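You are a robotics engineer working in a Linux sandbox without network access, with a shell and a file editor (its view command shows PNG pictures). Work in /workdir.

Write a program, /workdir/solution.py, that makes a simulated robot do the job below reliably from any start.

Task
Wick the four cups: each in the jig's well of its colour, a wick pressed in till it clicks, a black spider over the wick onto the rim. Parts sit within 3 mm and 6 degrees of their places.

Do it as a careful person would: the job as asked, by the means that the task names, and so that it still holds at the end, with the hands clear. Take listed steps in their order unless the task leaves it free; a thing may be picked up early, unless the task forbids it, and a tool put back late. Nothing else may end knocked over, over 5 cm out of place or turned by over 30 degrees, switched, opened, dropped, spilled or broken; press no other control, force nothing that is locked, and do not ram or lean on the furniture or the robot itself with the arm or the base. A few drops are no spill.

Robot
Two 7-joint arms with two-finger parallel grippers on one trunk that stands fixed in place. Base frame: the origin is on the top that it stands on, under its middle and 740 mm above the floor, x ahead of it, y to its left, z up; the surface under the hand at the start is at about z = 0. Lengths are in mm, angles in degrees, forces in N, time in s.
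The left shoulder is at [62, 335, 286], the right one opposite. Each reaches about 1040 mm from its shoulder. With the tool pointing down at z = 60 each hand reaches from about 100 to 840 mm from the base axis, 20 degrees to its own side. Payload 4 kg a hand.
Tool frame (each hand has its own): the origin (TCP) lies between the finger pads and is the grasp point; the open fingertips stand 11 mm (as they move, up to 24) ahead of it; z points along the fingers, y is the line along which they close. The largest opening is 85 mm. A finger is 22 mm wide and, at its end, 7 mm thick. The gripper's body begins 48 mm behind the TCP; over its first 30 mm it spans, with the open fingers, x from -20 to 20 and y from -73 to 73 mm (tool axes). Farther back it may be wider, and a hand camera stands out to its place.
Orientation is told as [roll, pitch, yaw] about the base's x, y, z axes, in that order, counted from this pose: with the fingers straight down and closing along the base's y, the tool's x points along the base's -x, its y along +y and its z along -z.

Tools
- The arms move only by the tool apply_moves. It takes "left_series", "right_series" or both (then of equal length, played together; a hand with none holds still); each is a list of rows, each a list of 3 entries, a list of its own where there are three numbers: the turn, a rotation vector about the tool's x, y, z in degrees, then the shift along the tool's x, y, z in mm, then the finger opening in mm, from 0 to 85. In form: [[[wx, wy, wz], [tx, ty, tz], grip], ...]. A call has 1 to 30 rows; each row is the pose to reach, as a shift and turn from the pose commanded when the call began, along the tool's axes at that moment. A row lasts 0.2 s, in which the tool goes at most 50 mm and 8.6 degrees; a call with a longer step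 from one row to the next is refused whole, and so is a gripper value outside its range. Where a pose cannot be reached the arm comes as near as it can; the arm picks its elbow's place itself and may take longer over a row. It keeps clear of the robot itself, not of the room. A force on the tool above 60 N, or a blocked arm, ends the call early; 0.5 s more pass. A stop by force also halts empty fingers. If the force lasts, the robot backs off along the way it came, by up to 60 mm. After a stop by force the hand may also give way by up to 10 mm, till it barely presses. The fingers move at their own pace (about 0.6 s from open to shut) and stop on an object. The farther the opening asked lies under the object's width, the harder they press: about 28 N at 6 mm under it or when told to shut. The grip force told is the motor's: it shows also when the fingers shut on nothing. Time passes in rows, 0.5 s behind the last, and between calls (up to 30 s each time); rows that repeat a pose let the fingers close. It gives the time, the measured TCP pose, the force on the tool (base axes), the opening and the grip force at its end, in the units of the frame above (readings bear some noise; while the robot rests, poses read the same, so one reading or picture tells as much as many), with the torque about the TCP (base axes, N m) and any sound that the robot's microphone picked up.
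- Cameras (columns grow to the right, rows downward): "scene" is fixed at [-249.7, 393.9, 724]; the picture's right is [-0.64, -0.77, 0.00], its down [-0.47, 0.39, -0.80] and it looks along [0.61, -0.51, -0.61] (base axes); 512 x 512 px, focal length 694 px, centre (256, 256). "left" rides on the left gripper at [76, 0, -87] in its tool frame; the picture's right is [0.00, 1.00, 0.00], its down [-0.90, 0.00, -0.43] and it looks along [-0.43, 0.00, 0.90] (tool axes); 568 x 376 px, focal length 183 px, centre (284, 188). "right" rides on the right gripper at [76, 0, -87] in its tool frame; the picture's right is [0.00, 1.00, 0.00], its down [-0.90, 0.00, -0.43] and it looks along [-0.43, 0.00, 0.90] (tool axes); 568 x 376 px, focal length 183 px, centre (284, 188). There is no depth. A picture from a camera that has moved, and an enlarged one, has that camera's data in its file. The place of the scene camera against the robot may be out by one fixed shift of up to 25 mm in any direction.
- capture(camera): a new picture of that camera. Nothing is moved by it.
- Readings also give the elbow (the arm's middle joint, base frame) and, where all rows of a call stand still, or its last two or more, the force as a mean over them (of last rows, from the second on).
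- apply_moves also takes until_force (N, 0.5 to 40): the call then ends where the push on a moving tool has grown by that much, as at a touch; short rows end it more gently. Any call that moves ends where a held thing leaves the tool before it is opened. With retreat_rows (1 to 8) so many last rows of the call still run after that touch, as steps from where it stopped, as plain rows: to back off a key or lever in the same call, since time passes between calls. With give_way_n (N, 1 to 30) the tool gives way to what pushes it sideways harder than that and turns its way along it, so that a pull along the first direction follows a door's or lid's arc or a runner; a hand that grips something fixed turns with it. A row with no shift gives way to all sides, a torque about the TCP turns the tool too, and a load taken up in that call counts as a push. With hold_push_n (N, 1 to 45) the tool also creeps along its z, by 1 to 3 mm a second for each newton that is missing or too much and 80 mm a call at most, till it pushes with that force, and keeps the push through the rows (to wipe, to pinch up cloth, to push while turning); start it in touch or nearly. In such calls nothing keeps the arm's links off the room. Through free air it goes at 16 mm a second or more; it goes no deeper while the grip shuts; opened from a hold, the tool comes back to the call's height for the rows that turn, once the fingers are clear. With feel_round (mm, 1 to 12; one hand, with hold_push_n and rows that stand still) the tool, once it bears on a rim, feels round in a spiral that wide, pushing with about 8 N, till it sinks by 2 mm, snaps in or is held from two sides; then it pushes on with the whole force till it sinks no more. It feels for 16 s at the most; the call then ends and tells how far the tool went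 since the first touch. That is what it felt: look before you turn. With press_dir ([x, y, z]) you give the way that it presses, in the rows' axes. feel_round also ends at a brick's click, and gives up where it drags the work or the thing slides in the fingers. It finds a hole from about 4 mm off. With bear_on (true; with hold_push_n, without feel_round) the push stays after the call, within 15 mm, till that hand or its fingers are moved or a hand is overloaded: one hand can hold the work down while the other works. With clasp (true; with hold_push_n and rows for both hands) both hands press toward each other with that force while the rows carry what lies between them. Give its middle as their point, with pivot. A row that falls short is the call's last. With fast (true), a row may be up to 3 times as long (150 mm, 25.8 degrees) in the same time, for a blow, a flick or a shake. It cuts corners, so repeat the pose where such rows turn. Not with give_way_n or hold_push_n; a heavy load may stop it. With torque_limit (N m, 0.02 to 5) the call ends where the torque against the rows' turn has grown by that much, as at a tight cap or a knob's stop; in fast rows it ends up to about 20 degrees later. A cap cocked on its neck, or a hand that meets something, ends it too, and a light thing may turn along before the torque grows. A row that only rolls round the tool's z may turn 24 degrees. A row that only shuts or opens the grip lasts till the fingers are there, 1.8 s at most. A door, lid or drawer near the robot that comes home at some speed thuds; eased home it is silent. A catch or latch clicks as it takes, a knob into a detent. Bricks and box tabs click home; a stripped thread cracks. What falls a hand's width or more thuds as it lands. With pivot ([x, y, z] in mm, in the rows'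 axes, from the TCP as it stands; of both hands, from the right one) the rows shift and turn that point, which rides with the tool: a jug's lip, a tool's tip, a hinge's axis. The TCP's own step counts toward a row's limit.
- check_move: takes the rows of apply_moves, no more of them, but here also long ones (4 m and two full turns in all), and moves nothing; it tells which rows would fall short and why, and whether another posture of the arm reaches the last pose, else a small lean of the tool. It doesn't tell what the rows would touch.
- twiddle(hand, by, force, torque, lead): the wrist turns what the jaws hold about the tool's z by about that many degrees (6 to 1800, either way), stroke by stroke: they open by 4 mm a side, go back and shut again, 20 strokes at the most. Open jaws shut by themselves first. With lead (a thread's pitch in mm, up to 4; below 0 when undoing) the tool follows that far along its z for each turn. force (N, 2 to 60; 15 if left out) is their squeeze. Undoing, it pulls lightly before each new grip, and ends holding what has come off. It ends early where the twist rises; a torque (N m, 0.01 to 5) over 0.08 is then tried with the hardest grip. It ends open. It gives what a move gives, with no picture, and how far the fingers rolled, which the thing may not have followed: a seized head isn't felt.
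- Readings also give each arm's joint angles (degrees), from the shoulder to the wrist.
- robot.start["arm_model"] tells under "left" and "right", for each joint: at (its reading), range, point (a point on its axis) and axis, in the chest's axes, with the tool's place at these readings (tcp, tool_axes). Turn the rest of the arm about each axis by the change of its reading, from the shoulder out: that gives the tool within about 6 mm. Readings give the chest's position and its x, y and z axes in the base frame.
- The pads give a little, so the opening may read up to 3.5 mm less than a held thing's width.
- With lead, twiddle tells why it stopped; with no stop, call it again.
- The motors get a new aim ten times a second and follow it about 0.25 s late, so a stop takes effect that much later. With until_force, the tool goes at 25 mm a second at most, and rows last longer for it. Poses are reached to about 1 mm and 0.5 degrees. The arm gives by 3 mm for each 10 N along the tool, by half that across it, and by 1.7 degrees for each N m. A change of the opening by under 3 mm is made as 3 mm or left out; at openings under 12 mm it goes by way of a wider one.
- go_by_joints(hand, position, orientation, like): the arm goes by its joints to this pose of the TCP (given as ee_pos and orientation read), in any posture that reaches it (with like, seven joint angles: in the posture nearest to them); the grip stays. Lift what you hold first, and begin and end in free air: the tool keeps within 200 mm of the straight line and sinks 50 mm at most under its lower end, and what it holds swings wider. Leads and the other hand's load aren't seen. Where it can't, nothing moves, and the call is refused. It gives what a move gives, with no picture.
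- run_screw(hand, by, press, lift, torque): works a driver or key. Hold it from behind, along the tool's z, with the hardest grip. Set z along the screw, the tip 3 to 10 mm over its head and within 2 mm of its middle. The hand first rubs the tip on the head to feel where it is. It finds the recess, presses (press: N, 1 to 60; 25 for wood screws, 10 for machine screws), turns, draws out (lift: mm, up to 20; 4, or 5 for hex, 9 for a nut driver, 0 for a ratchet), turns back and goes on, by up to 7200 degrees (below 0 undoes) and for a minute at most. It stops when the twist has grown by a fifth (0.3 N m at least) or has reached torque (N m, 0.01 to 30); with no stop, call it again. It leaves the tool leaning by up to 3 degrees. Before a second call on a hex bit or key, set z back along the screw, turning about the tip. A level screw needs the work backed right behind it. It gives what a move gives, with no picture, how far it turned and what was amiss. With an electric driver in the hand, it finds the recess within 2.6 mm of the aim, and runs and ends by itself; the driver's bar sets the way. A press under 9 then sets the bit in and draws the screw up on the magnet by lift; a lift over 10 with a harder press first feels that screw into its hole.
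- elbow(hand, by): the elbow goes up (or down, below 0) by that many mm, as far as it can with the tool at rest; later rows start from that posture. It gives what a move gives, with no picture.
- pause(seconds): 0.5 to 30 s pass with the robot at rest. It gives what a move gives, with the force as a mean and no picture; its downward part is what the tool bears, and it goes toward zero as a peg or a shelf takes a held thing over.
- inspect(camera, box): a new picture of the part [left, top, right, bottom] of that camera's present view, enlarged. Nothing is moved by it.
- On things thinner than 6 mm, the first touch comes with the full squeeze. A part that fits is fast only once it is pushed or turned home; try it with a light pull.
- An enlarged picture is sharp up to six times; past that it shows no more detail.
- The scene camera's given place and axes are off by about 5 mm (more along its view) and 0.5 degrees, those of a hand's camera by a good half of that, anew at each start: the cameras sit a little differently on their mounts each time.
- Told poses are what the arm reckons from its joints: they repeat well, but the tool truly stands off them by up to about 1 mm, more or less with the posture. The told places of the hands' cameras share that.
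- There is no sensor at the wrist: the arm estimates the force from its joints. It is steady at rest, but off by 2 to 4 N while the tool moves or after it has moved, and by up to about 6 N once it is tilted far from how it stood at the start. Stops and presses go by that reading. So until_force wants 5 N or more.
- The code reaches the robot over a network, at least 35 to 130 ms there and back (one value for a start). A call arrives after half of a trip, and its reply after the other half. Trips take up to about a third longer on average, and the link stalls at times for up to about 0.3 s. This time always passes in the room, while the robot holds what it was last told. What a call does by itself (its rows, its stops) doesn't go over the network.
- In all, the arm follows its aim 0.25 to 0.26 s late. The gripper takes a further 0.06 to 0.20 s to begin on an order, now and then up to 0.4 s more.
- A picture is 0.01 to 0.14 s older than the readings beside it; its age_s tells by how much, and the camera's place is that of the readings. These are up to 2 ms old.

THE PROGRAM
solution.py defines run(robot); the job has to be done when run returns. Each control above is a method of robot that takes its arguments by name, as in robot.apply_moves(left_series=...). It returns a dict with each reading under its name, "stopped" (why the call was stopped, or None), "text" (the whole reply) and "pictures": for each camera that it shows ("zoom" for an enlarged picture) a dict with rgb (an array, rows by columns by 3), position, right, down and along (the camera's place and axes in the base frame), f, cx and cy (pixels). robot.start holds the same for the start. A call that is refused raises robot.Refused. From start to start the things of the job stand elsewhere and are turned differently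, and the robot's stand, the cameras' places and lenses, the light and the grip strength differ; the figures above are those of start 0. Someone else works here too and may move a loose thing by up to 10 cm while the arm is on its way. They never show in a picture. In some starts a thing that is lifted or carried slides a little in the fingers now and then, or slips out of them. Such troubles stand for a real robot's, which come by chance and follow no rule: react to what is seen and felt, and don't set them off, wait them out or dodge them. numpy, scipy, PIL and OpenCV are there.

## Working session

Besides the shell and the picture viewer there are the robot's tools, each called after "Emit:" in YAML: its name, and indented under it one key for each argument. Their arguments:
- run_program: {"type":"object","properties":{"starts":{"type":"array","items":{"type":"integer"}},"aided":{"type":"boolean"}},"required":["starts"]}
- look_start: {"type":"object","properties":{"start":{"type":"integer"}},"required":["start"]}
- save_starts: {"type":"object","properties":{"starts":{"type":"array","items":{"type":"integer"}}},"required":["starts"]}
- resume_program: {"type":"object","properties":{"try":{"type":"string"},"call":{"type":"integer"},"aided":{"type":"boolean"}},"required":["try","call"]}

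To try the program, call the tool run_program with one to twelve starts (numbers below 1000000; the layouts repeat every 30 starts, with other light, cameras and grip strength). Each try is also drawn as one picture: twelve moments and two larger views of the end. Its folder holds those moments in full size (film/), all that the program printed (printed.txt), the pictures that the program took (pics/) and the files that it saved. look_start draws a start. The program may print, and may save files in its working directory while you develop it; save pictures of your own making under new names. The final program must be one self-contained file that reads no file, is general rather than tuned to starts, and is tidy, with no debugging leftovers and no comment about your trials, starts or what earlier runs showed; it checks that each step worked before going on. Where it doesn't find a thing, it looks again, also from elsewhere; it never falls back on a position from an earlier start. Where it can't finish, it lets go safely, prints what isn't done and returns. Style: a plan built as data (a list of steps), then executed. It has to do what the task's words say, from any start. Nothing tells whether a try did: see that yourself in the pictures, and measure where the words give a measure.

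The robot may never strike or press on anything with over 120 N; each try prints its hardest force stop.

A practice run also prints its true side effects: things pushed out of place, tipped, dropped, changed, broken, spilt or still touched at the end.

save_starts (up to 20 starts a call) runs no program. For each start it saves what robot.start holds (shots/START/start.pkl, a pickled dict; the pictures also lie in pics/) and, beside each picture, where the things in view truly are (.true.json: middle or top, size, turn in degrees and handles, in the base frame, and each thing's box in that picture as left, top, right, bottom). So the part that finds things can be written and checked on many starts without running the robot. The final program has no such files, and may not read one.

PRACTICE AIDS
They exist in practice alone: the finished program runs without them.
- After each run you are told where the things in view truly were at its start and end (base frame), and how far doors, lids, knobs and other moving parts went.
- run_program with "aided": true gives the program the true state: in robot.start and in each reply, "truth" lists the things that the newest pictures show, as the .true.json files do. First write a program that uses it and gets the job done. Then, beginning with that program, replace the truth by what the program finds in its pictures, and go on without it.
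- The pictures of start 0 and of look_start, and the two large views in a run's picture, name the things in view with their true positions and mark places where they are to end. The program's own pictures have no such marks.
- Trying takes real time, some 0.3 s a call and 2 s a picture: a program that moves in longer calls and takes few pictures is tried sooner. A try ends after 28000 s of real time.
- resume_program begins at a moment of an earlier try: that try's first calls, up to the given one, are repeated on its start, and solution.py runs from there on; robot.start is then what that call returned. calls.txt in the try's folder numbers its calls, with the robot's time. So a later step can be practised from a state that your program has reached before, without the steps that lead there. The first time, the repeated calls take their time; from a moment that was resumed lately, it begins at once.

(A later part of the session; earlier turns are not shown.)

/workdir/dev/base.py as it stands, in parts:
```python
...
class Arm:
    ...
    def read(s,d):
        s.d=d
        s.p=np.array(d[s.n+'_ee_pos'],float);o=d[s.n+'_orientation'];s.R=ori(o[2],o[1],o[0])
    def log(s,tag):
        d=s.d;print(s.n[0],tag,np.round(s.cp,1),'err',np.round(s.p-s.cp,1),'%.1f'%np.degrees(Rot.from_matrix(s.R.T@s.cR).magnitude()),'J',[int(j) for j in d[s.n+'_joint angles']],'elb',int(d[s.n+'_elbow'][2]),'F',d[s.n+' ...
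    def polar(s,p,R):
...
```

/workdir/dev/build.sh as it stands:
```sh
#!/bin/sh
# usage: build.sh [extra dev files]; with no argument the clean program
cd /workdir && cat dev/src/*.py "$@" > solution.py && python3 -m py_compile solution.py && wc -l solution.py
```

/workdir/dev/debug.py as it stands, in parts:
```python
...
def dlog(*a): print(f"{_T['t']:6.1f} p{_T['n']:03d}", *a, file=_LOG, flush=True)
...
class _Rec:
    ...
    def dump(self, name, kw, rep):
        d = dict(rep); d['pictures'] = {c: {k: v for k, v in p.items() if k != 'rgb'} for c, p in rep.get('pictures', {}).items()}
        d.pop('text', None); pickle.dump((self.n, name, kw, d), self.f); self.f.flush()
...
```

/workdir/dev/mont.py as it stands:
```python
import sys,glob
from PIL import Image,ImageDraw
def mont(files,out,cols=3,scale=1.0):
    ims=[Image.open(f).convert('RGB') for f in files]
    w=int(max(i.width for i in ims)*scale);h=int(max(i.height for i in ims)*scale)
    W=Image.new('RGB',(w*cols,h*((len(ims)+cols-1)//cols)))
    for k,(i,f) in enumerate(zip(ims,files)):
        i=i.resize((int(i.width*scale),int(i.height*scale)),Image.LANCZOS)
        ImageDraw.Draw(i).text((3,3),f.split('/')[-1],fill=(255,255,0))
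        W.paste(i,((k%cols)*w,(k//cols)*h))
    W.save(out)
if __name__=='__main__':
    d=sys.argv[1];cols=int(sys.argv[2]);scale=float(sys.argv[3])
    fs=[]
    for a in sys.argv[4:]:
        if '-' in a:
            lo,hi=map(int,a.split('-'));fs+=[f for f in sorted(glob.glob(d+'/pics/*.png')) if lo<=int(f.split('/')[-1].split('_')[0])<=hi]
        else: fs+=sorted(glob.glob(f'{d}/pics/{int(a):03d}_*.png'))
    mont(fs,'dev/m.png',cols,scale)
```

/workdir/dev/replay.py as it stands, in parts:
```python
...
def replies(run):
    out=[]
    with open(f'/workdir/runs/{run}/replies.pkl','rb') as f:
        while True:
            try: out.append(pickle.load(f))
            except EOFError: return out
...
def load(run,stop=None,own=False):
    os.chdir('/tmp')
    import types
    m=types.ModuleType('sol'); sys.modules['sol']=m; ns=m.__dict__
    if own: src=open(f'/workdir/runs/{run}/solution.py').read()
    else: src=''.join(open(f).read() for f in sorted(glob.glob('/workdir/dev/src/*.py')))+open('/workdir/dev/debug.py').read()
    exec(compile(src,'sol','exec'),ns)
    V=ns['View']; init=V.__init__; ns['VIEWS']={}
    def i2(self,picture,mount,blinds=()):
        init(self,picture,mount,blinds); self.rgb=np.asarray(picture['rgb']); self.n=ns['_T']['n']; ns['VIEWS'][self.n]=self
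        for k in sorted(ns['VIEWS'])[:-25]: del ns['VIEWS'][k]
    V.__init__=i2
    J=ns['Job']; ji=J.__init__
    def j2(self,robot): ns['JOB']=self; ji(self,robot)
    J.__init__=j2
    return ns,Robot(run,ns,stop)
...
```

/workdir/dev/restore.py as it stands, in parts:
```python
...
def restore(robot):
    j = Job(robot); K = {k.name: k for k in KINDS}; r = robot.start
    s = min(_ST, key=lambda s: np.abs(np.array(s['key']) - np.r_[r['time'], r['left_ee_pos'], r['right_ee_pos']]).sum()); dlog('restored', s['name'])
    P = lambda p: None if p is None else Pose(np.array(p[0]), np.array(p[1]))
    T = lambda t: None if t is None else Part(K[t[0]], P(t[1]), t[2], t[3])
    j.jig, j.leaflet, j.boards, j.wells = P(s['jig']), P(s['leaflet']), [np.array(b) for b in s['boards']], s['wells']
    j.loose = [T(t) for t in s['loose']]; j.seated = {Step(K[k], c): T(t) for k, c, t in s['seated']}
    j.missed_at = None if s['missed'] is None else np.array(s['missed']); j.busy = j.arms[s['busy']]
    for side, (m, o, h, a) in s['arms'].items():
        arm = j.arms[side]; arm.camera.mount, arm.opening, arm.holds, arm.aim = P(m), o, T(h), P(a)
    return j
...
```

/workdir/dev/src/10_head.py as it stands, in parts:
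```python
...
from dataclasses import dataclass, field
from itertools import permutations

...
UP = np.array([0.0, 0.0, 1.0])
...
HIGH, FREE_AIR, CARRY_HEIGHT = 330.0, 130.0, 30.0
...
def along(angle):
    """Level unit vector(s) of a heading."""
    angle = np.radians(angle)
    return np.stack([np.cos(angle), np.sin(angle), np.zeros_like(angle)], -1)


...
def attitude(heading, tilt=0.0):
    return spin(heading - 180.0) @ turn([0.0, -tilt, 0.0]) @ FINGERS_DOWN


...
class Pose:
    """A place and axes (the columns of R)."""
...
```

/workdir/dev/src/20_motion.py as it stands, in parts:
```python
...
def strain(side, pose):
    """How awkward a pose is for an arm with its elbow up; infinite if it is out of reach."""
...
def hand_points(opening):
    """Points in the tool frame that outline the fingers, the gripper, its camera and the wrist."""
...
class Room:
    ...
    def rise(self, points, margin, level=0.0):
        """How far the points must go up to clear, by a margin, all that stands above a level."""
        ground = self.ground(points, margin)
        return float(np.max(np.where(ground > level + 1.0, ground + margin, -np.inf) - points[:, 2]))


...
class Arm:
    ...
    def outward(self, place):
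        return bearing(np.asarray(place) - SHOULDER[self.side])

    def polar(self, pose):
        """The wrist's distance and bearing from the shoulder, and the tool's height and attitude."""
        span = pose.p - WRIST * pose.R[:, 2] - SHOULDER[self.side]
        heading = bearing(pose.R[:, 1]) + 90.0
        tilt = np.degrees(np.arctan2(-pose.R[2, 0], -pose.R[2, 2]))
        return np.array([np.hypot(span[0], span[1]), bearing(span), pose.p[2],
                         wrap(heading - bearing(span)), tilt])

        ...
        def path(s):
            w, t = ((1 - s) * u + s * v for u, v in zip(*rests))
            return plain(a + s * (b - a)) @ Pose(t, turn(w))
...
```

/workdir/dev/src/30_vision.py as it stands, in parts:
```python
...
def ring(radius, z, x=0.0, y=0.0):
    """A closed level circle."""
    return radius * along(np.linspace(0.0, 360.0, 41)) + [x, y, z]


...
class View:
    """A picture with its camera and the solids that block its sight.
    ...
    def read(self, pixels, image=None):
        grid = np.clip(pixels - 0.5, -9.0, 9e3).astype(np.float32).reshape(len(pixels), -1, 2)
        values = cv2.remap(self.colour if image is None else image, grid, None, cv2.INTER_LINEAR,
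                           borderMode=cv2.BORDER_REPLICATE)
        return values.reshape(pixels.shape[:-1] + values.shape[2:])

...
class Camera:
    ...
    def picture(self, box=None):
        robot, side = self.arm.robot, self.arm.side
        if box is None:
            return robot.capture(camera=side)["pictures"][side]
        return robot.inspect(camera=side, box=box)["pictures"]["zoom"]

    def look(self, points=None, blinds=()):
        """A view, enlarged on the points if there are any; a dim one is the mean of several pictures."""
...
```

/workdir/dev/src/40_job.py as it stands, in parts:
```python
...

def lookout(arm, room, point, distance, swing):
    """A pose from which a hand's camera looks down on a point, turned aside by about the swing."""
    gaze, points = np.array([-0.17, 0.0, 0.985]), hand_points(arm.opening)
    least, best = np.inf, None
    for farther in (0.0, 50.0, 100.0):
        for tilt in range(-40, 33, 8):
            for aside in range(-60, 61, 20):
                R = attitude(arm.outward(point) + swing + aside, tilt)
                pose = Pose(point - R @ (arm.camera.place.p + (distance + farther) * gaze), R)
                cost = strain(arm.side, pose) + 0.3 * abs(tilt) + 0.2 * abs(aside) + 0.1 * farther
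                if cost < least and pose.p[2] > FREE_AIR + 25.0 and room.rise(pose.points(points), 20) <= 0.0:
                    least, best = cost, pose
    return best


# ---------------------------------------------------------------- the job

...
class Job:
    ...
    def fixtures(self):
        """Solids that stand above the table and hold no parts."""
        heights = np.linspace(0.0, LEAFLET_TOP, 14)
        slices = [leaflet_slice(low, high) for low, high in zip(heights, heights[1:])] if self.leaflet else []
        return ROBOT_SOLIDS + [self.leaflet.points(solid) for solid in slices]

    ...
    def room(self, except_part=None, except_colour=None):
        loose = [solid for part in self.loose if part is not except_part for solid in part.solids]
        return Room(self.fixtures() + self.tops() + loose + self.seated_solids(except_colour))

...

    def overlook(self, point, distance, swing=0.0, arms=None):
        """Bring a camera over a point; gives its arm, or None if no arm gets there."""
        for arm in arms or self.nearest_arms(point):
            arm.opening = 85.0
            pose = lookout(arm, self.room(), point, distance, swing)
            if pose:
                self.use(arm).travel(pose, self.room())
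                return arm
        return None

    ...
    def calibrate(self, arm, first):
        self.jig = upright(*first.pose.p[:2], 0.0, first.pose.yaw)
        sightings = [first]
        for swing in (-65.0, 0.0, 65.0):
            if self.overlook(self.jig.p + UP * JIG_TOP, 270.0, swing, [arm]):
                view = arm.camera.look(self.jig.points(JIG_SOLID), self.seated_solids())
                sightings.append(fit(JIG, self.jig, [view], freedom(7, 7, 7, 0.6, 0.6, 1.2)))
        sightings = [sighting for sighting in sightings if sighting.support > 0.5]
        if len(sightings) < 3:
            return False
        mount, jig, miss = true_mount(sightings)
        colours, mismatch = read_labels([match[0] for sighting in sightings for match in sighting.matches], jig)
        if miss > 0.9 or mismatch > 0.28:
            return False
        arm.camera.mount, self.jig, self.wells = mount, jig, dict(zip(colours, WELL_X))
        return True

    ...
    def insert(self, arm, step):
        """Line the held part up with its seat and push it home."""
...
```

```bash
cd /workdir; cp -r dev/src dev/src_v1; python3 - <<'EOF'
import re
p='dev/src/40_job.py'; s=open(p).read()
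a=s.index('def lookout('); b=s.index('# ---------------------------------------------------------------- the job')
s=s[:a]+'''def lookout(arm, room, point, distance, swing=0.0, side=None):
    """A pose from which a hand's camera looks down on a point, with the hand turned aside by about
    the swing; given a side (a bearing), the camera looks from that side at a slant."""
    gaze, points = np.array([-0.17, 0.0, 0.985]), hand_points(arm.opening)
    least, best = np.inf, None
    for farther, tilt, aside in product((0.0, 50.0, 100.0), range(-40, 33, 8), range(-60, 61, 20)):
        R = attitude(arm.outward(point) + swing + aside, tilt)
        sight = R @ gaze if side is None else -0.46 * along(side) - 0.89 * UP
        squint = np.degrees(np.arccos(min(1.0, sight @ R @ gaze)))
        pose = Pose(point - (distance + farther) * sight - R @ arm.camera.place.p, R)
        cost = strain(arm.side, pose) + 0.3 * abs(tilt) + 0.2 * abs(aside) + 0.1 * farther + 0.03 * squint ** 2
        if cost < least and squint < 32.0 and pose.p[2] > FREE_AIR and room.rise(pose.points(points), 20) <= 0.0:
            least, best = cost, pose
    return best


'''+s[b:]
s=s.replace('''    def overlook(self, point, distance, swing=0.0, arms=None):''','''    def overlook(self, point, distance, swing=0.0, side=None, arms=None):''')
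s=s.replace("pose = lookout(arm, self.room(), point, distance, swing)","pose = lookout(arm, self.room(), point, distance, swing, side)")
s=s.replace("270.0, swing, [arm])","270.0, swing, arms=[arm])")
open(p,'w').write(s)
p='dev/src/10_head.py'; s=open(p).read()
s=s.replace("from itertools import permutations","from itertools import permutations, product")
open(p,'w').write(s)
EOF
cat > dev/t_views.py <<'EOF'
def test(job, robot):
    out = []
    init = View.__init__
    def i2(self, picture, mount, blinds=()):
        init(self, picture, mount, blinds); self.raw = (dict(picture, rgb=np.asarray(picture['rgb'], np.float16)), (mount.p, mount.R), list(blinds))
    View.__init__ = i2
    side = 1 if not job.seated else -1
    for off in ((40, 130 * side), (20, 10 * side)):
        centre = job.jig.p + [off[0], off[1], 20.0]
        views = []
        for d in (0.0, 90.0, 180.0, 270.0):
            arm = job.overlook(centre, 290.0, side=job.jig.yaw + d)
            if arm: views.append(arm.camera.look(ring(140.0, 30.0, *centre[:2]), job.fixtures()).raw); dlog(arm.side, d, arm.polar(arm.pose))
            else: dlog('none', d)
        out.append((centre, views))
    pickle.dump((out, robot.r.capture(camera='scene').get('truth')), open('views.pkl', 'wb'))
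EOF
python3 dev/snap.py dev/t_views.py 013_start0:381 013_start2:399 013_start8:382 013_start11:403 013_start20:393 013_start23:376 014_start1:189 014_start5:174 014_start9:180 014_start12:194 014_start22:189 014_start27:205
```

```text
1543 solution.py
```

Emit:
resume_program:
  try: "013_start0"
  call: 381
  aided: true

```text
start 0: the program ran to its end; ended at 472 s after 31 calls; force stops 0; side effects: none; picture: runs/026_start0/film.png
truly, at the start (base frame, mm): wicking jig middle [280.0, -82.0, 16.0], turned -141.0 degrees; candle cup middle [306.0, 191.0, 38.0], turned -77.0 degrees; wick spider middle [294.0, -336.0, 20.0], turned -90.0 degrees; candle cup middle [372.0, 296.0, 38.0], turned -77.0 degrees; wick spider middle [294.0, -418.0, 20.0], turned -90.0 degrees; candle cup middle [286.0, 277.0, 38.0], turned -77.0 degrees; wick spider middle [386.0, -336.0, 20.0], turned -90.0 degrees; candle cup middle [392.0, 211.0, 38.0], turned -77.0 degrees; wick spider middle [394.0, -413.0, 20.0], turned -132.0 degrees; stiff wick middle [268.0, -267.0, 54.0], turned -90.0 degrees; stiff wick middle [316.0, -267.0, 54.0], turned -90.0 degrees; stiff wick middle [364.0, -267.0, 54.0], turned -90.0 degrees; stiff wick middle [412.0, -267.0, 54.0], turned -90.0 degrees; wicking leaflet middle [586.0, -54.0, 133.0], turned -84.0 degrees; wick board middle [340.0, -352.0, 4.0], turned -90.0 degrees; cup board middle [339.0, 244.0, 4.0], turned -77.0 degrees
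truly, at the end (base frame, mm): wicking jig middle [280.0, -82.0, 16.0], turned -141.0 degrees; candle cup middle [375.0, -14.0, 44.0], turned 116.0 degrees; wick spider middle [375.0, -234.0, 15.0], turned -66.0 degrees; candle cup middle [316.0, -64.0, 44.0], turned -174.0 degrees; wick spider middle [319.0, -205.0, 12.0], turned 103.0 degrees; candle cup middle [254.0, -113.0, 44.0], turned -158.0 degrees; wick spider middle [314.0, -284.0, 20.0], turned -104.0 degrees; candle cup middle [194.0, -163.0, 44.0], turned -142.0 degrees; wick spider middle [353.0, -268.0, 23.0], turned -79.0 degrees; stiff wick middle [352.0, -143.0, 46.0], turned -84.0 degrees; stiff wick middle [332.0, -145.0, 46.0], turned -70.0 degrees; stiff wick middle [243.0, -103.0, 64.0], turned -93.0 degrees; stiff wick middle [331.0, -136.0, 22.0], turned -23.0 degrees; cup board middle [339.0, 244.0, 4.0], turned -77.0 degrees; wick board middle [340.0, -352.0, 4.0], turned -90.0 degrees; wicking leaflet middle [586.0, -54.0, 133.0], turned -84.0 degrees
```

```bash
cd /workdir; cat runs/026_start0/dev.log
```

```text
 430.9 p002 restored 013_start0:381
 438.2 p006 left 0.0 [608.2 -74.2 204.5 -30.8   7.6]
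 446.8 p011 right 90.0 [300.    5.7 203.  -20.    8. ]
 449.7 p014 right 180.0 [370.5  30.2 203.1  -4.7   7.8]
 453.2 p017 right 270.0 [247.5  47.  202.6  38.4   7.9]
 460.2 p021 right 0.0 [131.8  97.6 217.5 -91.7 -16. ]
 464.4 p024 right 90.0 [314.1  28.4 202.5 -43.    7.6]
 468.7 p027 right 180.0 [458.9  43.7 215.7   1.5  15.6]
 472.2 p030 right 270.0 [345.3  61.3 202.5  44.1   8. ]
 472.2 p030 END cpu 1
```

Emit:
resume_program:
  try: "013_start2"
  call: 399
  aided: true

```text
start 2: the program crashed; ended at 482 s after 23 calls; force stops 0; side effects: none; picture: runs/027_start2/film.png
truly, at the start (base frame, mm): wicking jig middle [256.0, 130.0, 16.0], turned -14.0 degrees; candle cup middle [240.0, 363.0, 38.0], turned -100.0 degrees; wick spider middle [265.0, -190.0, 20.0], turned 21.0 degrees; candle cup middle [342.0, 434.0, 38.0], turned -100.0 degrees; wick spider middle [244.0, -268.0, 20.0], turned -90.0 degrees; candle cup middle [255.0, 449.0, 38.0], turned -100.0 degrees; wick spider middle [336.0, -186.0, 20.0], turned -90.0 degrees; candle cup middle [327.0, 348.0, 38.0], turned -100.0 degrees; wick spider middle [336.0, -268.0, 20.0], turned -90.0 degrees; stiff wick middle [218.0, -117.0, 54.0], turned -90.0 degrees; stiff wick middle [266.0, -117.0, 54.0], turned -90.0 degrees; stiff wick middle [314.0, -117.0, 54.0], turned -90.0 degrees; stiff wick middle [362.0, -117.0, 54.0], turned -90.0 degrees; wicking leaflet middle [543.0, 105.0, 133.0], turned -92.0 degrees; cup board middle [291.0, 398.0, 4.0], turned -100.0 degrees; wick board middle [290.0, -202.0, 4.0], turned -90.0 degrees
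truly, at the end (base frame, mm): wicking jig middle [256.0, 130.0, 16.0], turned -14.0 degrees; candle cup middle [145.0, 166.0, 44.0], turned 171.0 degrees; wick spider middle [214.0, 144.0, 79.0], turned 116.0 degrees; candle cup middle [220.0, 147.0, 44.0], turned -159.0 degrees; wick spider middle [309.0, -147.0, 20.0], turned -65.0 degrees; candle cup middle [296.0, 128.0, 44.0], turned -174.0 degrees; wick spider middle [182.0, 148.0, 47.0], turned -97.0 degrees; candle cup middle [371.0, 109.0, 44.0], turned -144.0 degrees; wick spider middle [380.0, 96.0, 79.0], turned -18.0 degrees; stiff wick middle [313.0, 8.0, 6.0], turned -69.0 degrees; stiff wick middle [258.0, -5.0, 6.0], turned -155.0 degrees; stiff wick middle [316.0, -6.0, 7.0], turned 167.0 degrees; stiff wick middle [371.0, 109.0, 66.0], turned -60.0 degrees; wick board middle [290.0, -202.0, 4.0], turned -90.0 degrees; wicking leaflet middle [543.0, 105.0, 133.0], turned -92.0 degrees; cup board middle [291.0, 398.0, 4.0], turned -100.0 degrees
Traceback (most recent call last):
  File "solution.py", line 1509, in run
    try: _run(robot if hasattr(type(robot), 'replay') else _Rec(robot))
         ~~~~^^^^^^^^^^^^^^^^^^^^^^^^^^^^^^^^^^^^^^^^^^^^^^^^^^^^^^^^^^
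  File "solution.py", line 1527, in _run
    def _run(robot): test(restore(robot), robot)
                     ~~~~^^^^^^^^^^^^^^^^^^^^^^^
  File "solution.py", line 1539, in test
    arm = job.overlook(centre, 290.0, side=job.jig.yaw + d)
  File "solution.py", line 1050, in overlook
    self.use(arm).travel(pose, self.room())
    ~~~~~~~~~~~~~~~~~~~~^^^^^^^^^^^^^^^^^^^
  File "solution.py", line 321, in travel
    self.pass_through(way[1:])
    ~~~~~~~~~~~~~~~~~^^^^^^^^^
  File "solution.py", line 251, in pass_through
    raise Setback(f"the {self.side} hand: {self.stopped or 'out of reach'}")
<run_path>.Setback: the left hand: out of reach
```

Emit:
resume_program:
  try: "013_start8"
  call: 382
  aided: true

```text
start 8: the program crashed; ended at 453 s after 13 calls; force stops 0; side effects: none; picture: runs/028_start8/film.png
truly, at the start (base frame, mm): wicking jig middle [275.0, 3.0, 16.0], turned -90.0 degrees; candle cup middle [292.0, 256.0, 38.0], turned -85.0 degrees; wick spider middle [294.0, -286.0, 20.0], turned -90.0 degrees; candle cup middle [373.0, 351.0, 38.0], turned -85.0 degrees; wick spider middle [313.0, -366.0, 20.0], turned -96.0 degrees; candle cup middle [286.0, 344.0, 38.0], turned -85.0 degrees; wick spider middle [386.0, -286.0, 20.0], turned -90.0 degrees; candle cup middle [380.0, 263.0, 38.0], turned -85.0 degrees; wick spider middle [386.0, -368.0, 20.0], turned -90.0 degrees; stiff wick middle [268.0, -217.0, 54.0], turned -90.0 degrees; stiff wick middle [316.0, -217.0, 54.0], turned -90.0 degrees; stiff wick middle [364.0, -217.0, 54.0], turned -90.0 degrees; stiff wick middle [412.0, -217.0, 54.0], turned -90.0 degrees; wicking leaflet middle [602.0, -7.0, 133.0], turned -85.0 degrees; wick board middle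 [340.0, -302.0, 4.0], turned -90.0 degrees; cup board middle [333.0, 304.0, 4.0], turned -85.0 degrees
truly, at the end (base frame, mm): wicking jig middle [275.0, 3.0, 16.0], turned -90.0 degrees; candle cup middle [283.0, 120.0, 44.0], turned -119.0 degrees; wick spider middle [351.0, -59.0, 19.0], turned -79.0 degrees; candle cup middle [283.0, 42.0, 44.0], turned -145.0 degrees; wick spider middle [389.0, -149.0, 19.0], turned -173.0 degrees; candle cup middle [283.0, -37.0, 44.0], turned -145.0 degrees; wick spider middle [292.0, 34.0, 81.0], turned -85.0 degrees; candle cup middle [283.0, -114.0, 44.0], turned -130.0 degrees; wick spider middle [324.0, -204.0, 20.0], turned -50.0 degrees; stiff wick middle [246.0, 59.0, 37.0], turned -60.0 degrees; stiff wick middle [311.0, -27.0, 38.0], turned 39.0 degrees; stiff wick middle [356.0, -131.0, 6.0], turned 163.0 degrees; stiff wick middle [421.0, -161.0, 10.0], turned 12.0 degrees; cup board middle [333.0, 303.0, 4.0], turned -86.0 degrees
Traceback (most recent call last):
  File "solution.py", line 1509, in run
    try: _run(robot if hasattr(type(robot), 'replay') else _Rec(robot))
         ~~~~^^^^^^^^^^^^^^^^^^^^^^^^^^^^^^^^^^^^^^^^^^^^^^^^^^^^^^^^^^
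  File "solution.py", line 1527, in _run
    def _run(robot): test(restore(robot), robot)
                     ~~~~^^^^^^^^^^^^^^^^^^^^^^^
  File "solution.py", line 1539, in test
    arm = job.overlook(centre, 290.0, side=job.jig.yaw + d)
  File "solution.py", line 1050, in overlook
    self.use(arm).travel(pose, self.room())
    ~~~~~~~~~~~~~~~~~~~~^^^^^^^^^^^^^^^^^^^
  File "solution.py", line 321, in travel
    self.pass_through(way[1:])
    ~~~~~~~~~~~~~~~~~^^^^^^^^^
  File "solution.py", line 251, in pass_through
    raise Setback(f"the {self.side} hand: {self.stopped or 'out of reach'}")
<run_path>.Setback: the right hand: out of reach
```

Emit:
resume_program:
  try: "013_start11"
  call: 403
  aided: true

```text
start 11: the program ran to its end; ended at 469 s after 27 calls; force stops 0; side effects: none; picture: runs/029_start11/film.png
truly, at the start (base frame, mm): wicking jig middle [247.0, -7.0, 16.0], turned 141.0 degrees; candle cup middle [250.0, 246.0, 38.0], turned -87.0 degrees; wick spider middle [240.0, -278.0, 20.0], turned -91.0 degrees; candle cup middle [332.0, 339.0, 38.0], turned -87.0 degrees; wick spider middle [239.0, -360.0, 20.0], turned -91.0 degrees; candle cup middle [245.0, 334.0, 38.0], turned -87.0 degrees; wick spider middle [346.0, -283.0, 20.0], turned 49.0 degrees; candle cup middle [338.0, 251.0, 38.0], turned -87.0 degrees; wick spider middle [331.0, -361.0, 20.0], turned -91.0 degrees; stiff wick middle [214.0, -209.0, 54.0], turned -91.0 degrees; stiff wick middle [262.0, -210.0, 54.0], turned -91.0 degrees; stiff wick middle [310.0, -210.0, 54.0], turned -91.0 degrees; stiff wick middle [358.0, -211.0, 54.0], turned -91.0 degrees; wicking leaflet middle [560.0, 16.0, 133.0], turned -90.0 degrees; wick board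 middle [285.0, -295.0, 4.0], turned -91.0 degrees; cup board middle [291.0, 292.0, 4.0], turned -87.0 degrees
truly, at the end (base frame, mm): wicking jig middle [247.0, -7.0, 16.0], turned 141.0 degrees; candle cup middle [333.0, -87.0, 44.0], turned -110.0 degrees; wick spider middle [254.0, -257.0, 20.0], turned -84.0 degrees; candle cup middle [273.0, -38.0, 44.0], turned -135.0 degrees; wick spider middle [303.0, -289.0, 20.0], turned -44.0 degrees; candle cup middle [212.0, 11.0, 44.0], turned -155.0 degrees; wick spider middle [222.0, -151.0, 12.0], turned 90.0 degrees; candle cup middle [151.0, 61.0, 44.0], turned -138.0 degrees; wick spider middle [358.0, -289.0, 20.0], turned -97.0 degrees; stiff wick middle [201.0, -124.0, 6.0], turned -24.0 degrees; stiff wick middle [208.0, 26.0, 64.0], turned -180.0 degrees; stiff wick middle [238.0, -85.0, 22.0], turned -90.0 degrees; stiff wick middle [320.0, -200.0, 10.0], turned -34.0 degrees; wicking leaflet middle [560.0, 16.0, 133.0], turned -90.0 degrees; cup board middle [291.0, 292.0, 4.0], turned -87.0 degrees; wick board middle [285.0, -295.0, 4.0], turned -91.0 degrees
```

Emit:
resume_program:
  try: "013_start20"
  call: 393
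  aided: true

```text
start 20: the program crashed; ended at 501 s after 17 calls; force stops 0; side effects: none; picture: runs/030_start20/film.png
truly, at the start (base frame, mm): wicking jig middle [175.0, -47.0, 16.0], turned -90.0 degrees; candle cup middle [184.0, 193.0, 38.0], turned -95.0 degrees; wick spider middle [191.0, -334.0, 20.0], turned -95.0 degrees; candle cup middle [280.0, 272.0, 38.0], turned -95.0 degrees; wick spider middle [184.0, -415.0, 20.0], turned -95.0 degrees; candle cup middle [193.0, 280.0, 38.0], turned -95.0 degrees; wick spider middle [283.0, -341.0, 20.0], turned -95.0 degrees; candle cup middle [272.0, 184.0, 38.0], turned -95.0 degrees; wick spider middle [276.0, -423.0, 20.0], turned -95.0 degrees; stiff wick middle [171.0, -263.0, 54.0], turned -95.0 degrees; stiff wick middle [219.0, -267.0, 54.0], turned -95.0 degrees; stiff wick middle [267.0, -271.0, 54.0], turned -95.0 degrees; stiff wick middle [315.0, -275.0, 54.0], turned -95.0 degrees; wicking leaflet middle [491.0, -41.0, 133.0], turned -98.0 degrees; cup board middle [232.0, 232.0, 4.0], turned -95.0 degrees; wick board middle [236.0, -354.0, 4.0], turned -95.0 degrees
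truly, at the end (base frame, mm): wicking jig middle [175.0, -47.0, 16.0], turned -90.0 degrees; candle cup middle [183.0, 70.0, 44.0], turned -111.0 degrees; wick spider middle [199.0, -326.0, 20.0], turned -68.0 degrees; candle cup middle [183.0, -8.0, 44.0], turned -155.0 degrees; wick spider middle [261.0, -207.0, 12.0], turned -9.0 degrees; candle cup middle [183.0, -87.0, 44.0], turned -154.0 degrees; wick spider middle [180.0, -4.0, 79.0], turned 26.0 degrees; candle cup middle [183.0, -165.0, 44.0], turned -140.0 degrees; wick spider middle [285.0, -328.0, 20.0], turned -59.0 degrees; stiff wick middle [217.0, -201.0, 78.0], turned -83.0 degrees; stiff wick middle [212.0, -50.0, 78.0], turned -50.0 degrees; stiff wick middle [264.0, -141.0, 6.0], turned 3.0 degrees; stiff wick middle [295.0, -135.0, 7.0], turned -54.0 degrees; wick board middle [236.0, -354.0, 4.0], turned -95.0 degrees; wicking leaflet middle [491.0, -41.0, 133.0], turned -98.0 degrees; cup board middle [232.0, 232.0, 4.0], turned -95.0 degrees
Traceback (most recent call last):
  File "solution.py", line 1509, in run
    try: _run(robot if hasattr(type(robot), 'replay') else _Rec(robot))
         ~~~~^^^^^^^^^^^^^^^^^^^^^^^^^^^^^^^^^^^^^^^^^^^^^^^^^^^^^^^^^^
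  File "solution.py", line 1527, in _run
    def _run(robot): test(restore(robot), robot)
                     ~~~~^^^^^^^^^^^^^^^^^^^^^^^
  File "solution.py", line 1539, in test
    arm = job.overlook(centre, 290.0, side=job.jig.yaw + d)
  File "solution.py", line 1050, in overlook
    self.use(arm).travel(pose, self.room())
    ~~~~~~~~~~~~~~~~~~~~^^^^^^^^^^^^^^^^^^^
  File "solution.py", line 321, in travel
    self.pass_through(way[1:])
    ~~~~~~~~~~~~~~~~~^^^^^^^^^
  File "solution.py", line 251, in pass_through
    raise Setback(f"the {self.side} hand: {self.stopped or 'out of reach'}")
<run_path>.Setback: the right hand: stopped in row 19 (right hand): the arm was blocked (upper arm on something outside); the commanded pose is now the measured one
```

Emit:
resume_program:
  try: "013_start23"
  call: 376
  aided: true

```text
start 23: the program crashed; ended at 495 s after 21 calls; force stops 0; side effects: none; picture: runs/031_start23/film.png
truly, at the start (base frame, mm): wicking jig middle [298.0, -108.0, 16.0], turned 75.0 degrees; candle cup middle [299.0, 143.0, 38.0], turned -80.0 degrees; wick spider middle [294.0, -386.0, 20.0], turned -90.0 degrees; candle cup middle [370.0, 245.0, 38.0], turned -80.0 degrees; wick spider middle [294.0, -468.0, 20.0], turned -90.0 degrees; candle cup middle [284.0, 229.0, 38.0], turned -80.0 degrees; wick spider middle [371.0, -382.0, 20.0], turned -42.0 degrees; candle cup middle [386.0, 158.0, 38.0], turned -80.0 degrees; wick spider middle [386.0, -468.0, 20.0], turned -90.0 degrees; stiff wick middle [268.0, -317.0, 54.0], turned -90.0 degrees; stiff wick middle [316.0, -317.0, 54.0], turned -90.0 degrees; stiff wick middle [364.0, -317.0, 54.0], turned -90.0 degrees; stiff wick middle [412.0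, -317.0, 54.0], turned -90.0 degrees; wicking leaflet middle [594.0, -83.0, 133.0], turned -97.0 degrees; wick board middle [340.0, -402.0, 4.0], turned -90.0 degrees; cup board middle [335.0, 194.0, 4.0], turned -80.0 degrees
truly, at the end (base frame, mm): wicking jig middle [298.0, -108.0, 16.0], turned 75.0 degrees; candle cup middle [260.0, -220.0, 44.0], turned -110.0 degrees; wick spider middle [387.0, -156.0, 12.0], turned -78.0 degrees; candle cup middle [280.0, -144.0, 44.0], turned -125.0 degrees; wick spider middle [319.0, -181.0, 44.0], turned -44.0 degrees; candle cup middle [300.0, -68.0, 44.0], turned -111.0 degrees; wick spider middle [382.0, -128.0, 12.0], turned 65.0 degrees; candle cup middle [321.0, 8.0, 44.0], turned -96.0 degrees; wick spider middle [366.0, -363.0, 20.0], turned -68.0 degrees; stiff wick middle [317.0, -132.0, 78.0], turned -55.0 degrees; stiff wick middle [411.0, -107.0, 6.0], turned -113.0 degrees; stiff wick middle [321.0, -151.0, 35.0], turned -137.0 degrees; stiff wick middle [328.0, -243.0, 46.0], turned -73.0 degrees; wick board middle [340.0, -402.0, 4.0], turned -90.0 degrees; cup board middle [335.0, 194.0, 4.0], turned -80.0 degrees; wicking leaflet middle [594.0, -83.0, 133.0], turned -97.0 degrees
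Traceback (most recent call last):
  File "solution.py", line 1509, in run
    try: _run(robot if hasattr(type(robot), 'replay') else _Rec(robot))
         ~~~~^^^^^^^^^^^^^^^^^^^^^^^^^^^^^^^^^^^^^^^^^^^^^^^^^^^^^^^^^^
  File "solution.py", line 1527, in _run
    def _run(robot): test(restore(robot), robot)
                     ~~~~^^^^^^^^^^^^^^^^^^^^^^^
  File "solution.py", line 1539, in test
    arm = job.overlook(centre, 290.0, side=job.jig.yaw + d)
  File "solution.py", line 1050, in overlook
    self.use(arm).travel(pose, self.room())
    ~~~~~~~~~~~~~~~~~~~~^^^^^^^^^^^^^^^^^^^
  File "solution.py", line 321, in travel
    self.pass_through(way[1:])
    ~~~~~~~~~~~~~~~~~^^^^^^^^^
  File "solution.py", line 251, in pass_through
    raise Setback(f"the {self.side} hand: {self.stopped or 'out of reach'}")
<run_path>.Setback: the right hand: out of reach
```

Emit:
resume_program:
  try: "014_start5"
  call: 174
  aided: true

```text
start 5: the program ran to its end; ended at 225 s after 27 calls; force stops 0; side effects: none; picture: runs/032_start5/film.png
truly, at the start (base frame, mm): wicking jig middle [237.0, -36.0, 16.0], turned 33.0 degrees; candle cup middle [306.0, 195.0, 38.0], turned -87.0 degrees; wick spider middle [299.0, -338.0, 20.0], turned -85.0 degrees; candle cup middle [390.0, 287.0, 38.0], turned -87.0 degrees; wick spider middle [306.0, -420.0, 20.0], turned -85.0 degrees; candle cup middle [302.0, 283.0, 38.0], turned -87.0 degrees; wick spider middle [391.0, -331.0, 20.0], turned -85.0 degrees; candle cup middle [394.0, 199.0, 38.0], turned -87.0 degrees; wick spider middle [397.0, -413.0, 20.0], turned -85.0 degrees; stiff wick middle [268.0, -272.0, 54.0], turned -85.0 degrees; stiff wick middle [316.0, -268.0, 54.0], turned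 -85.0 degrees; stiff wick middle [363.0, -264.0, 54.0], turned -85.0 degrees; stiff wick middle [411.0, -260.0, 54.0], turned -85.0 degrees; wicking leaflet middle [578.0, -20.0, 133.0], turned -91.0 degrees; wick board middle [346.0, -351.0, 4.0], turned -85.0 degrees; cup board middle [348.0, 241.0, 4.0], turned -87.0 degrees
truly, at the end (base frame, mm): wicking jig middle [238.0, -37.0, 16.0], turned 33.0 degrees; candle cup middle [301.0, 96.0, 26.0], turned -58.0 degrees; wick spider middle [299.0, -338.0, 20.0], turned -85.0 degrees; candle cup middle [358.0, 119.0, 30.0], turned -137.0 degrees; wick spider middle [306.0, -420.0, 20.0], turned -85.0 degrees; candle cup middle [245.0, 175.0, 35.0], turned -93.0 degrees; wick spider middle [391.0, -331.0, 20.0], turned -85.0 degrees; candle cup middle [402.0, 89.0, 30.0], turned -55.0 degrees; wick spider middle [397.0, -413.0, 20.0], turned -85.0 degrees; stiff wick middle [268.0, -272.0, 54.0], turned -85.0 degrees; stiff wick middle [316.0, -268.0, 54.0], turned -85.0 degrees; stiff wick middle [363.0, -264.0, 54.0], turned -85.0 degrees; stiff wick middle [411.0, -260.0, 54.0], turned -85.0 degrees; wicking leaflet middle [578.0, -20.0, 133.0], turned -91.0 degrees; wick board middle [346.0, -351.0, 4.0], turned -85.0 degrees; cup board middle [348.0, 241.0, 4.0], turned -87.0 degrees
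```

Emit:
resume_program:
  try: "014_start22"
  call: 189
  aided: true

```text
start 22: the program ran to its end; ended at 239 s after 27 calls; force stops 0; side effects: none; picture: runs/033_start22/film.png
truly, at the start (base frame, mm): wicking jig middle [293.0, 43.0, 16.0], turned -162.0 degrees; candle cup middle [306.0, 347.0, 38.0], turned -82.0 degrees; wick spider middle [294.0, -186.0, 20.0], turned -90.0 degrees; candle cup middle [381.0, 447.0, 38.0], turned -82.0 degrees; wick spider middle [294.0, -268.0, 20.0], turned -90.0 degrees; candle cup middle [294.0, 435.0, 38.0], turned -82.0 degrees; wick spider middle [386.0, -186.0, 20.0], turned -90.0 degrees; candle cup middle [393.0, 359.0, 38.0], turned -82.0 degrees; wick spider middle [386.0, -268.0, 20.0], turned -90.0 degrees; stiff wick middle [268.0, -117.0, 54.0], turned -90.0 degrees; stiff wick middle [316.0, -117.0, 54.0], turned -90.0 degrees; stiff wick middle [364.0, -117.0, 54.0], turned -90.0 degrees; stiff wick middle [412.0, -117.0, 54.0], turned -90.0 degrees; wicking leaflet middle [609.0, 112.0, 133.0], turned -91.0 degrees; cup board middle [344.0, 397.0, 4.0], turned -82.0 degrees; wick board middle [340.0, -202.0, 4.0], turned -90.0 degrees
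truly, at the end (base frame, mm): wicking jig middle [293.0, 43.0, 16.0], turned -162.0 degrees; candle cup middle [332.0, 202.0, 30.0], turned -126.0 degrees; wick spider middle [294.0, -186.0, 20.0], turned -90.0 degrees; candle cup middle [411.0, 215.0, 30.0], turned -111.0 degrees; wick spider middle [294.0, -268.0, 20.0], turned -90.0 degrees; candle cup middle [263.0, 178.0, 26.0], turned -157.0 degrees; wick spider middle [386.0, -186.0, 20.0], turned -90.0 degrees; candle cup middle [357.0, 156.0, 30.0], turned -114.0 degrees; wick spider middle [386.0, -268.0, 20.0], turned -90.0 degrees; stiff wick middle [268.0, -117.0, 54.0], turned -90.0 degrees; stiff wick middle [316.0, -117.0, 54.0], turned -90.0 degrees; stiff wick middle [364.0, -117.0, 54.0], turned -90.0 degrees; stiff wick middle [412.0, -117.0, 54.0], turned -90.0 degrees; cup board middle [344.0, 397.0, 4.0], turned -82.0 degrees; wick board middle [340.0, -202.0, 4.0], turned -90.0 degrees; wicking leaflet middle [609.0, 112.0, 133.0], turned -91.0 degrees
```

Emit:
resume_program:
  try: "014_start27"
  call: 205
  aided: true

```text
start 27: the program ran to its end; ended at 235 s after 27 calls; force stops 0; side effects: none; picture: runs/034_start27/film.png
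truly, at the start (base frame, mm): wicking jig middle [275.0, -47.0, 16.0], turned -90.0 degrees; candle cup middle [278.0, 200.0, 38.0], turned -83.0 degrees; wick spider middle [305.0, -333.0, 20.0], turned -94.0 degrees; candle cup middle [355.0, 298.0, 38.0], turned -83.0 degrees; wick spider middle [292.0, -406.0, 20.0], turned 172.0 degrees; candle cup middle [268.0, 287.0, 38.0], turned -83.0 degrees; wick spider middle [397.0, -338.0, 20.0], turned -94.0 degrees; candle cup middle [365.0, 210.0, 38.0], turned -83.0 degrees; wick spider middle [392.0, -420.0, 20.0], turned -94.0 degrees; stiff wick middle [283.0, -262.0, 54.0], turned -94.0 degrees; stiff wick middle [331.0, -265.0, 54.0], turned -94.0 degrees; stiff wick middle [379.0, -268.0, 54.0], turned -94.0 degrees; stiff wick middle [427.0, -271.0, 54.0], turned -94.0 degrees; wicking leaflet middle [593.0, -29.0, 133.0], turned -88.0 degrees; wick board middle [350.0, -351.0, 4.0], turned -94.0 degrees; cup board middle [317.0, 249.0, 4.0], turned -83.0 degrees
truly, at the end (base frame, mm): wicking jig middle [275.0, -47.0, 16.0], turned -90.0 degrees; candle cup middle [288.0, 164.0, 38.0], turned -95.0 degrees; wick spider middle [305.0, -333.0, 20.0], turned -94.0 degrees; candle cup middle [338.0, 126.0, 53.0], turned -83.0 degrees; wick spider middle [292.0, -406.0, 20.0], turned 172.0 degrees; candle cup middle [363.0, -44.0, 26.0], turned 70.0 degrees; wick spider middle [397.0, -338.0, 20.0], turned -94.0 degrees; candle cup middle [398.0, 137.0, 30.0], turned -28.0 degrees; wick spider middle [392.0, -420.0, 20.0], turned -94.0 degrees; stiff wick middle [283.0, -262.0, 54.0], turned -94.0 degrees; stiff wick middle [331.0, -265.0, 54.0], turned -94.0 degrees; stiff wick middle [379.0, -268.0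, 54.0], turned -94.0 degrees; stiff wick middle [427.0, -271.0, 54.0], turned -94.0 degrees; wick board middle [350.0, -351.0, 4.0], turned -94.0 degrees; cup board middle [317.0, 249.0, 4.0], turned -83.0 degrees; wicking leaflet middle [593.0, -29.0, 133.0], turned -88.0 degrees
```

Emit:
resume_program:
  try: "014_start9"
  call: 180
  aided: true

```text
start 9: the program ran to its end; ended at 223 s after 28 calls; force stops 0; side effects: none; picture: runs/035_start9/film.png
truly, at the start (base frame, mm): wicking jig middle [290.0, -43.0, 16.0], turned -161.0 degrees; candle cup middle [300.0, 151.0, 38.0], turned -93.0 degrees; wick spider middle [305.0, -381.0, 20.0], turned -89.0 degrees; candle cup middle [392.0, 235.0, 38.0], turned -93.0 degrees; wick spider middle [294.0, -468.0, 20.0], turned -90.0 degrees; candle cup middle [304.0, 239.0, 38.0], turned -93.0 degrees; wick spider middle [392.0, -380.0, 20.0], turned 115.0 degrees; candle cup middle [388.0, 147.0, 38.0], turned -93.0 degrees; wick spider middle [365.0, -471.0, 20.0], turned 85.0 degrees; stiff wick middle [268.0, -317.0, 54.0], turned -90.0 degrees; stiff wick middle [316.0, -317.0, 54.0], turned -90.0 degrees; stiff wick middle [364.0, -317.0, 54.0], turned -90.0 degrees; stiff wick middle [412.0, -317.0, 54.0], turned -90.0 degrees; wicking leaflet middle [591.0, -43.0, 133.0], turned -95.0 degrees; wick board middle [340.0, -402.0, 4.0], turned -90.0 degrees; cup board middle [346.0, 193.0, 4.0], turned -93.0 degrees
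truly, at the end (base frame, mm): wicking jig middle [290.0, -43.0, 16.0], turned -161.0 degrees; candle cup middle [408.0, -20.0, 52.0], turned -100.0 degrees; wick spider middle [305.0, -381.0, 20.0], turned -89.0 degrees; candle cup middle [398.0, 178.0, 38.0], turned -104.0 degrees; wick spider middle [294.0, -468.0, 20.0], turned -90.0 degrees; candle cup middle [325.0, 144.0, 38.0], turned -115.0 degrees; wick spider middle [392.0, -380.0, 20.0], turned 115.0 degrees; candle cup middle [352.0, 70.0, 30.0], turned -103.0 degrees; wick spider middle [365.0, -471.0, 20.0], turned 85.0 degrees; stiff wick middle [268.0, -317.0, 54.0], turned -90.0 degrees; stiff wick middle [316.0, -317.0, 54.0], turned -90.0 degrees; stiff wick middle [364.0, -317.0, 54.0], turned -90.0 degrees; stiff wick middle [412.0, -317.0, 54.0], turned -90.0 degrees; cup board middle [346.0, 193.0, 4.0], turned -93.0 degrees; wick board middle [340.0, -402.0, 4.0], turned -90.0 degrees; wicking leaflet middle [591.0, -43.0, 133.0], turned -95.0 degrees
```

```bash
cd /workdir; cat > /tmp/a.py <<'EOF'
import sys;sys.path.insert(0,'/workdir/dev')
from replay import *
for run in ['027_start2','028_start8','030_start20','031_start23']:
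    print('==',run); print(''.join(l for l in open(f'/workdir/runs/{run}/dev.log') if ' p0' in l and 'Trace' not in l),end='')
    L=[x for x in replies(run) if 'left_ee_pos' in x[3]]
    last=L[-1]; side='left' if 'left_series' in last[2] else 'right'
    for n,name,kw,rep in L[-4:]:
        print(n,name,len(kw.get(side+'_series',[])),rep[side+'_ee_pos'],rep[side+'_orientation'],rep[side+'_joint angles'],rep[side+'_elbow'])
    print([ (k,v) for k,v in last[3].items() if 'reach' in k], last[3]['stopped'])
print(replies('027_start2')[0][3].get('arm_model',{}).get('right'))
EOF
python3 /tmp/a.py | cut -c1-900
```

```text
== 027_start2
 448.4 p002 restored 013_start2:399
 453.1 p005 right 0.0 [430.6  42.2 203.4 -27.    7.8]
 456.0 p008 right 90.0 [490.9  60.6 203.5  -5.4   8.2]
 459.5 p011 right 180.0 [328.   65.4 192.5  49.9   0.1]
 463.8 p014 right 270.0 [103.8  15.6 257.3  39.7 -24. ]
 469.5 p018 left 0.0 [379.5 -34.8 202.6 -10.5   8.3]
 474.8 p022 left 90.0 [ 243.3   17.9  167.4 -103.1  -24. ]
 481.9 p023 END cpu 1
19 apply_moves 10 [304.6, 283.5, 167.3] [-0.3, 24.1, 94.6] [-74.5, 20.6, -68.3, 134.0, -7.8, 39.3, 98.9] [89.1, 469.9, 682.1]
20 elbow 0 [304.0, 284.2, 167.4] [0.0, 24.0, 94.8] [-59.9, 13.0, -47.0, 134.2, -21.4, 42.7, 115.2] [98.9, 411.0, 697.0]
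21 pause 0 [304.1, 284.2, 167.4] [0.0, 24.0, 94.8] [-60.0, 13.0, -47.0, 134.1, -21.4, 42.6, 115.1] [99.0, 412.2, 697.1]
23 apply_moves 22 [147.3, 52.9, 169.0] [-0.2, 29.4, 138.3] [27.4, 20.9, -86.1, 144.9, 72.8, 51.5, -127.4] [193.0, 272.9, 680.8]
[('left hand out of reach, approached as far as the arm can', 'row 17 (row 17: joint 4 at its end (1 is at the shoulder); short by 21.0 mm and 3.0 degrees)')] None
== 028_start8
 436.5 p002 restored 013_start8:382
 440.7 p005 right 0.0 [237.3 -21.  167.9 100.1 -24.4]
 444.9 p008 right 90.0 [394.3  29.5 202.5 -10.    7.9]
 447.8 p011 right 180.0 [379.1  53.1 202.1   6.3   7.9]
 452.9 p013 END cpu 0
9 apply_moves 6 [269.7, -69.1, 202.3] [0.5, -7.9, -120.5] [46.7, 16.7, -7.1, 108.4, 3.7, 62.8, 3.9] [146.2, -246.1, 689.1]
10 pause 0 [269.8, -69.6, 202.1] [0.4, -7.9, -120.7] [46.6, 16.7, -7.1, 108.5, 3.6, 62.8, 4.0] [147.1, -246.1, 689.0]
12 apply_moves 8 [268.4, -70.4, 449.8] [0.4, -7.7, -120.7] [45.7, 9.1, -8.3, 70.9, 2.5, 107.7, 6.0] [110.1, -287.0, 701.0]
13 apply_moves 11 [183.4, -23.4, 558.9] [0.1, 4.4, -142.6] [86.7, 5.4, 20.3, 53.7, 0.4, 117.5, -28.9] [68.1, -288.8, 704.9]
[('right hand out of reach, approached as far as the arm can', 'row 5 (row 5: joint 6 at its end (1 is at the shoulder); short by 33.0 mm and 6.0 degrees)')] None
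== 030_start20
 473.2 p002 restored 013_start20:393
 480.7 p006 right 0.0 [174.9 -55.6 262.  121.1 -16. ]
 485.5 p009 right 90.0 [284.2  29.5 202.5  -3.8   8.2]
 488.7 p012 right 180.0 [284.4  61.5 201.9   4.3   8. ]
 495.8 p016 right 270.0 [ 190.5  152.4  256.1 -126.7  -23.9]
 501.4 p017     STOP stopped in row 19 (right hand): the arm was blocked (upper arm on something outside); the  [ 219.7 -211.8  210.6] 85.1
 501.4 p017 END cpu 0
13 apply_moves 14 [6.3, -192.9, 255.9] [-0.5, 23.9, -154.5] [61.2, -34.2, -52.3, 131.0, -3.0, 68.1, -82.4] [-49.0, -544.9, 630.9]
14 elbow 0 [6.2, -192.2, 256.0] [0.1, 23.9, -154.3] [95.8, -16.3, -42.3, 130.9, 12.2, 70.3, -115.4] [78.9, -451.1, 689.1]
15 pause 0 [6.2, -192.2, 256.1] [0.0, 23.9, -154.3] [95.7, -16.3, -42.3, 130.9, 12.1, 70.3, -115.4] [79.0, -451.1, 687.8]
17 apply_moves 19 [219.7, -211.8, 210.6] [0.5, 23.7, -80.3] [103.1, -46.0, 57.4, 140.7, 25.1, 52.9, 37.0] [136.1, -618.8, 582.0]
[] stopped in row 19 (right hand): the arm was blocked (upper arm on something outside); the commanded pose is now the measured one
== 031_start23
 463.3 p002 restored 013_start23:376
 467.0 p005 right 0.0 [341.3  35.6 202.4   4.2   8.1]
 471.8 p008 right 90.0 [ 196.2   98.   211.3 -118.1  -24.4]
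 479.0 p011 right 180.0 [232.8 -46.2 166.9 105.9 -24. ]
 483.6 p014 right 270.0 [363.7  10.1 202.4 -10.2   7.7]
 488.0 p017 right 0.0 [408.4  51.1 203.  -10.7   7.8]
 491.2 p020 right 90.0 [189.4  76.  180.8 -35.5  -8.2]
 495.2 p021 END cpu 1
16 pause 0 [287.7, -45.7, 203.0] [0.3, -7.8, -139.7] [41.9, 20.4, -11.1, 103.1, 2.8, 64.6, -13.7] [172.1, -237.0, 680.9]
18 apply_moves 6 [142.4, -123.9, 180.8] [0.3, 8.2, -139.4] [53.4, -5.7, -19.1, 139.0, 4.3, 39.5, -35.1] [38.8, -367.9, 704.0]
19 pause 0 [142.5, -123.8, 180.8] [0.3, 8.2, -139.5] [53.3, -5.6, -19.1, 139.0, 4.3, 39.6, -35.1] [38.8, -367.9, 704.0]
21 apply_moves 12 [270.8, -250.0, 181.6] [0.1, 17.5, -139.2] [-62.4, -19.8, -48.8, 144.9, -42.4, 45.9, 84.3] [-15.2, -203.0, 680.0]
[('right hand out of reach, approached as far as the arm can', 'row 8 (row 8: joint 4 at its end (1 is at the shoulder); short by 16.0 mm and 1.0 degrees)')] None
{'at': [27.56, 12.21, -14.55, 83.97, 3.05, 84.32, 137.9], 'range': [[-175.0, 175.0], [-126.0, 126.0], [-175.0, 175.0], [2.0, 145.0], [-175.0, 175.0], [-117.0, 117.0], [-175.0, 175.0]], 'point': [[60.0, -330.0, -128.3], [62.5, -334.8, 0.0], [104.9, -319.8, 205.7], [140.1, -294.5, 411.6], [289.7, -150.7, 390.9], [367.7, -79.9, 380.2], [367.4, -80.0, 212.8]], 'axis': [[0.0, 0.0, 1.0], [-0.4627, 0.8865, 0.0], [-0.1875, -0.0979, -0.9774], [-0.6656, 0.7444, 0.0531], [-0.7381, -0.6671, 0.1009], [-0.6705, 0.7419, 0.0003], [0.0015, 0.001, 1.0]], 'slides': [False, False, False, False, False, False, False], 'tcp': [367.1, -80.1, 70.7], 'tool_axes': [[-1.0, -0.0001, 0.0015], [-0.0001, 1.0, -0.001], [-0.0015, -0.001, -1.0]]}
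```

```bash
cd /workdir; ls shots | tr '\n' ' '; python3 - <<'EOF'
import sys;sys.path.insert(0,'dev')
from mont import mont
import glob
fs=[]
for s in (0,5,20,27):
    fs+=sorted(glob.glob(f'shots/{s}/pics/*.png'))
print(fs[:3])
mont(fs,'dev/m.png',3,0.8)
EOF
```

```text
0 1 10 11 12 13 14 15 16 17 18 19 2 20 21 22 23 24 25 26 27 28 29 3 30 31 39 4 5 6 7 8 9 ['shots/0/pics/000_left.png', 'shots/0/pics/000_right.png', 'shots/0/pics/000_scene.png']
```

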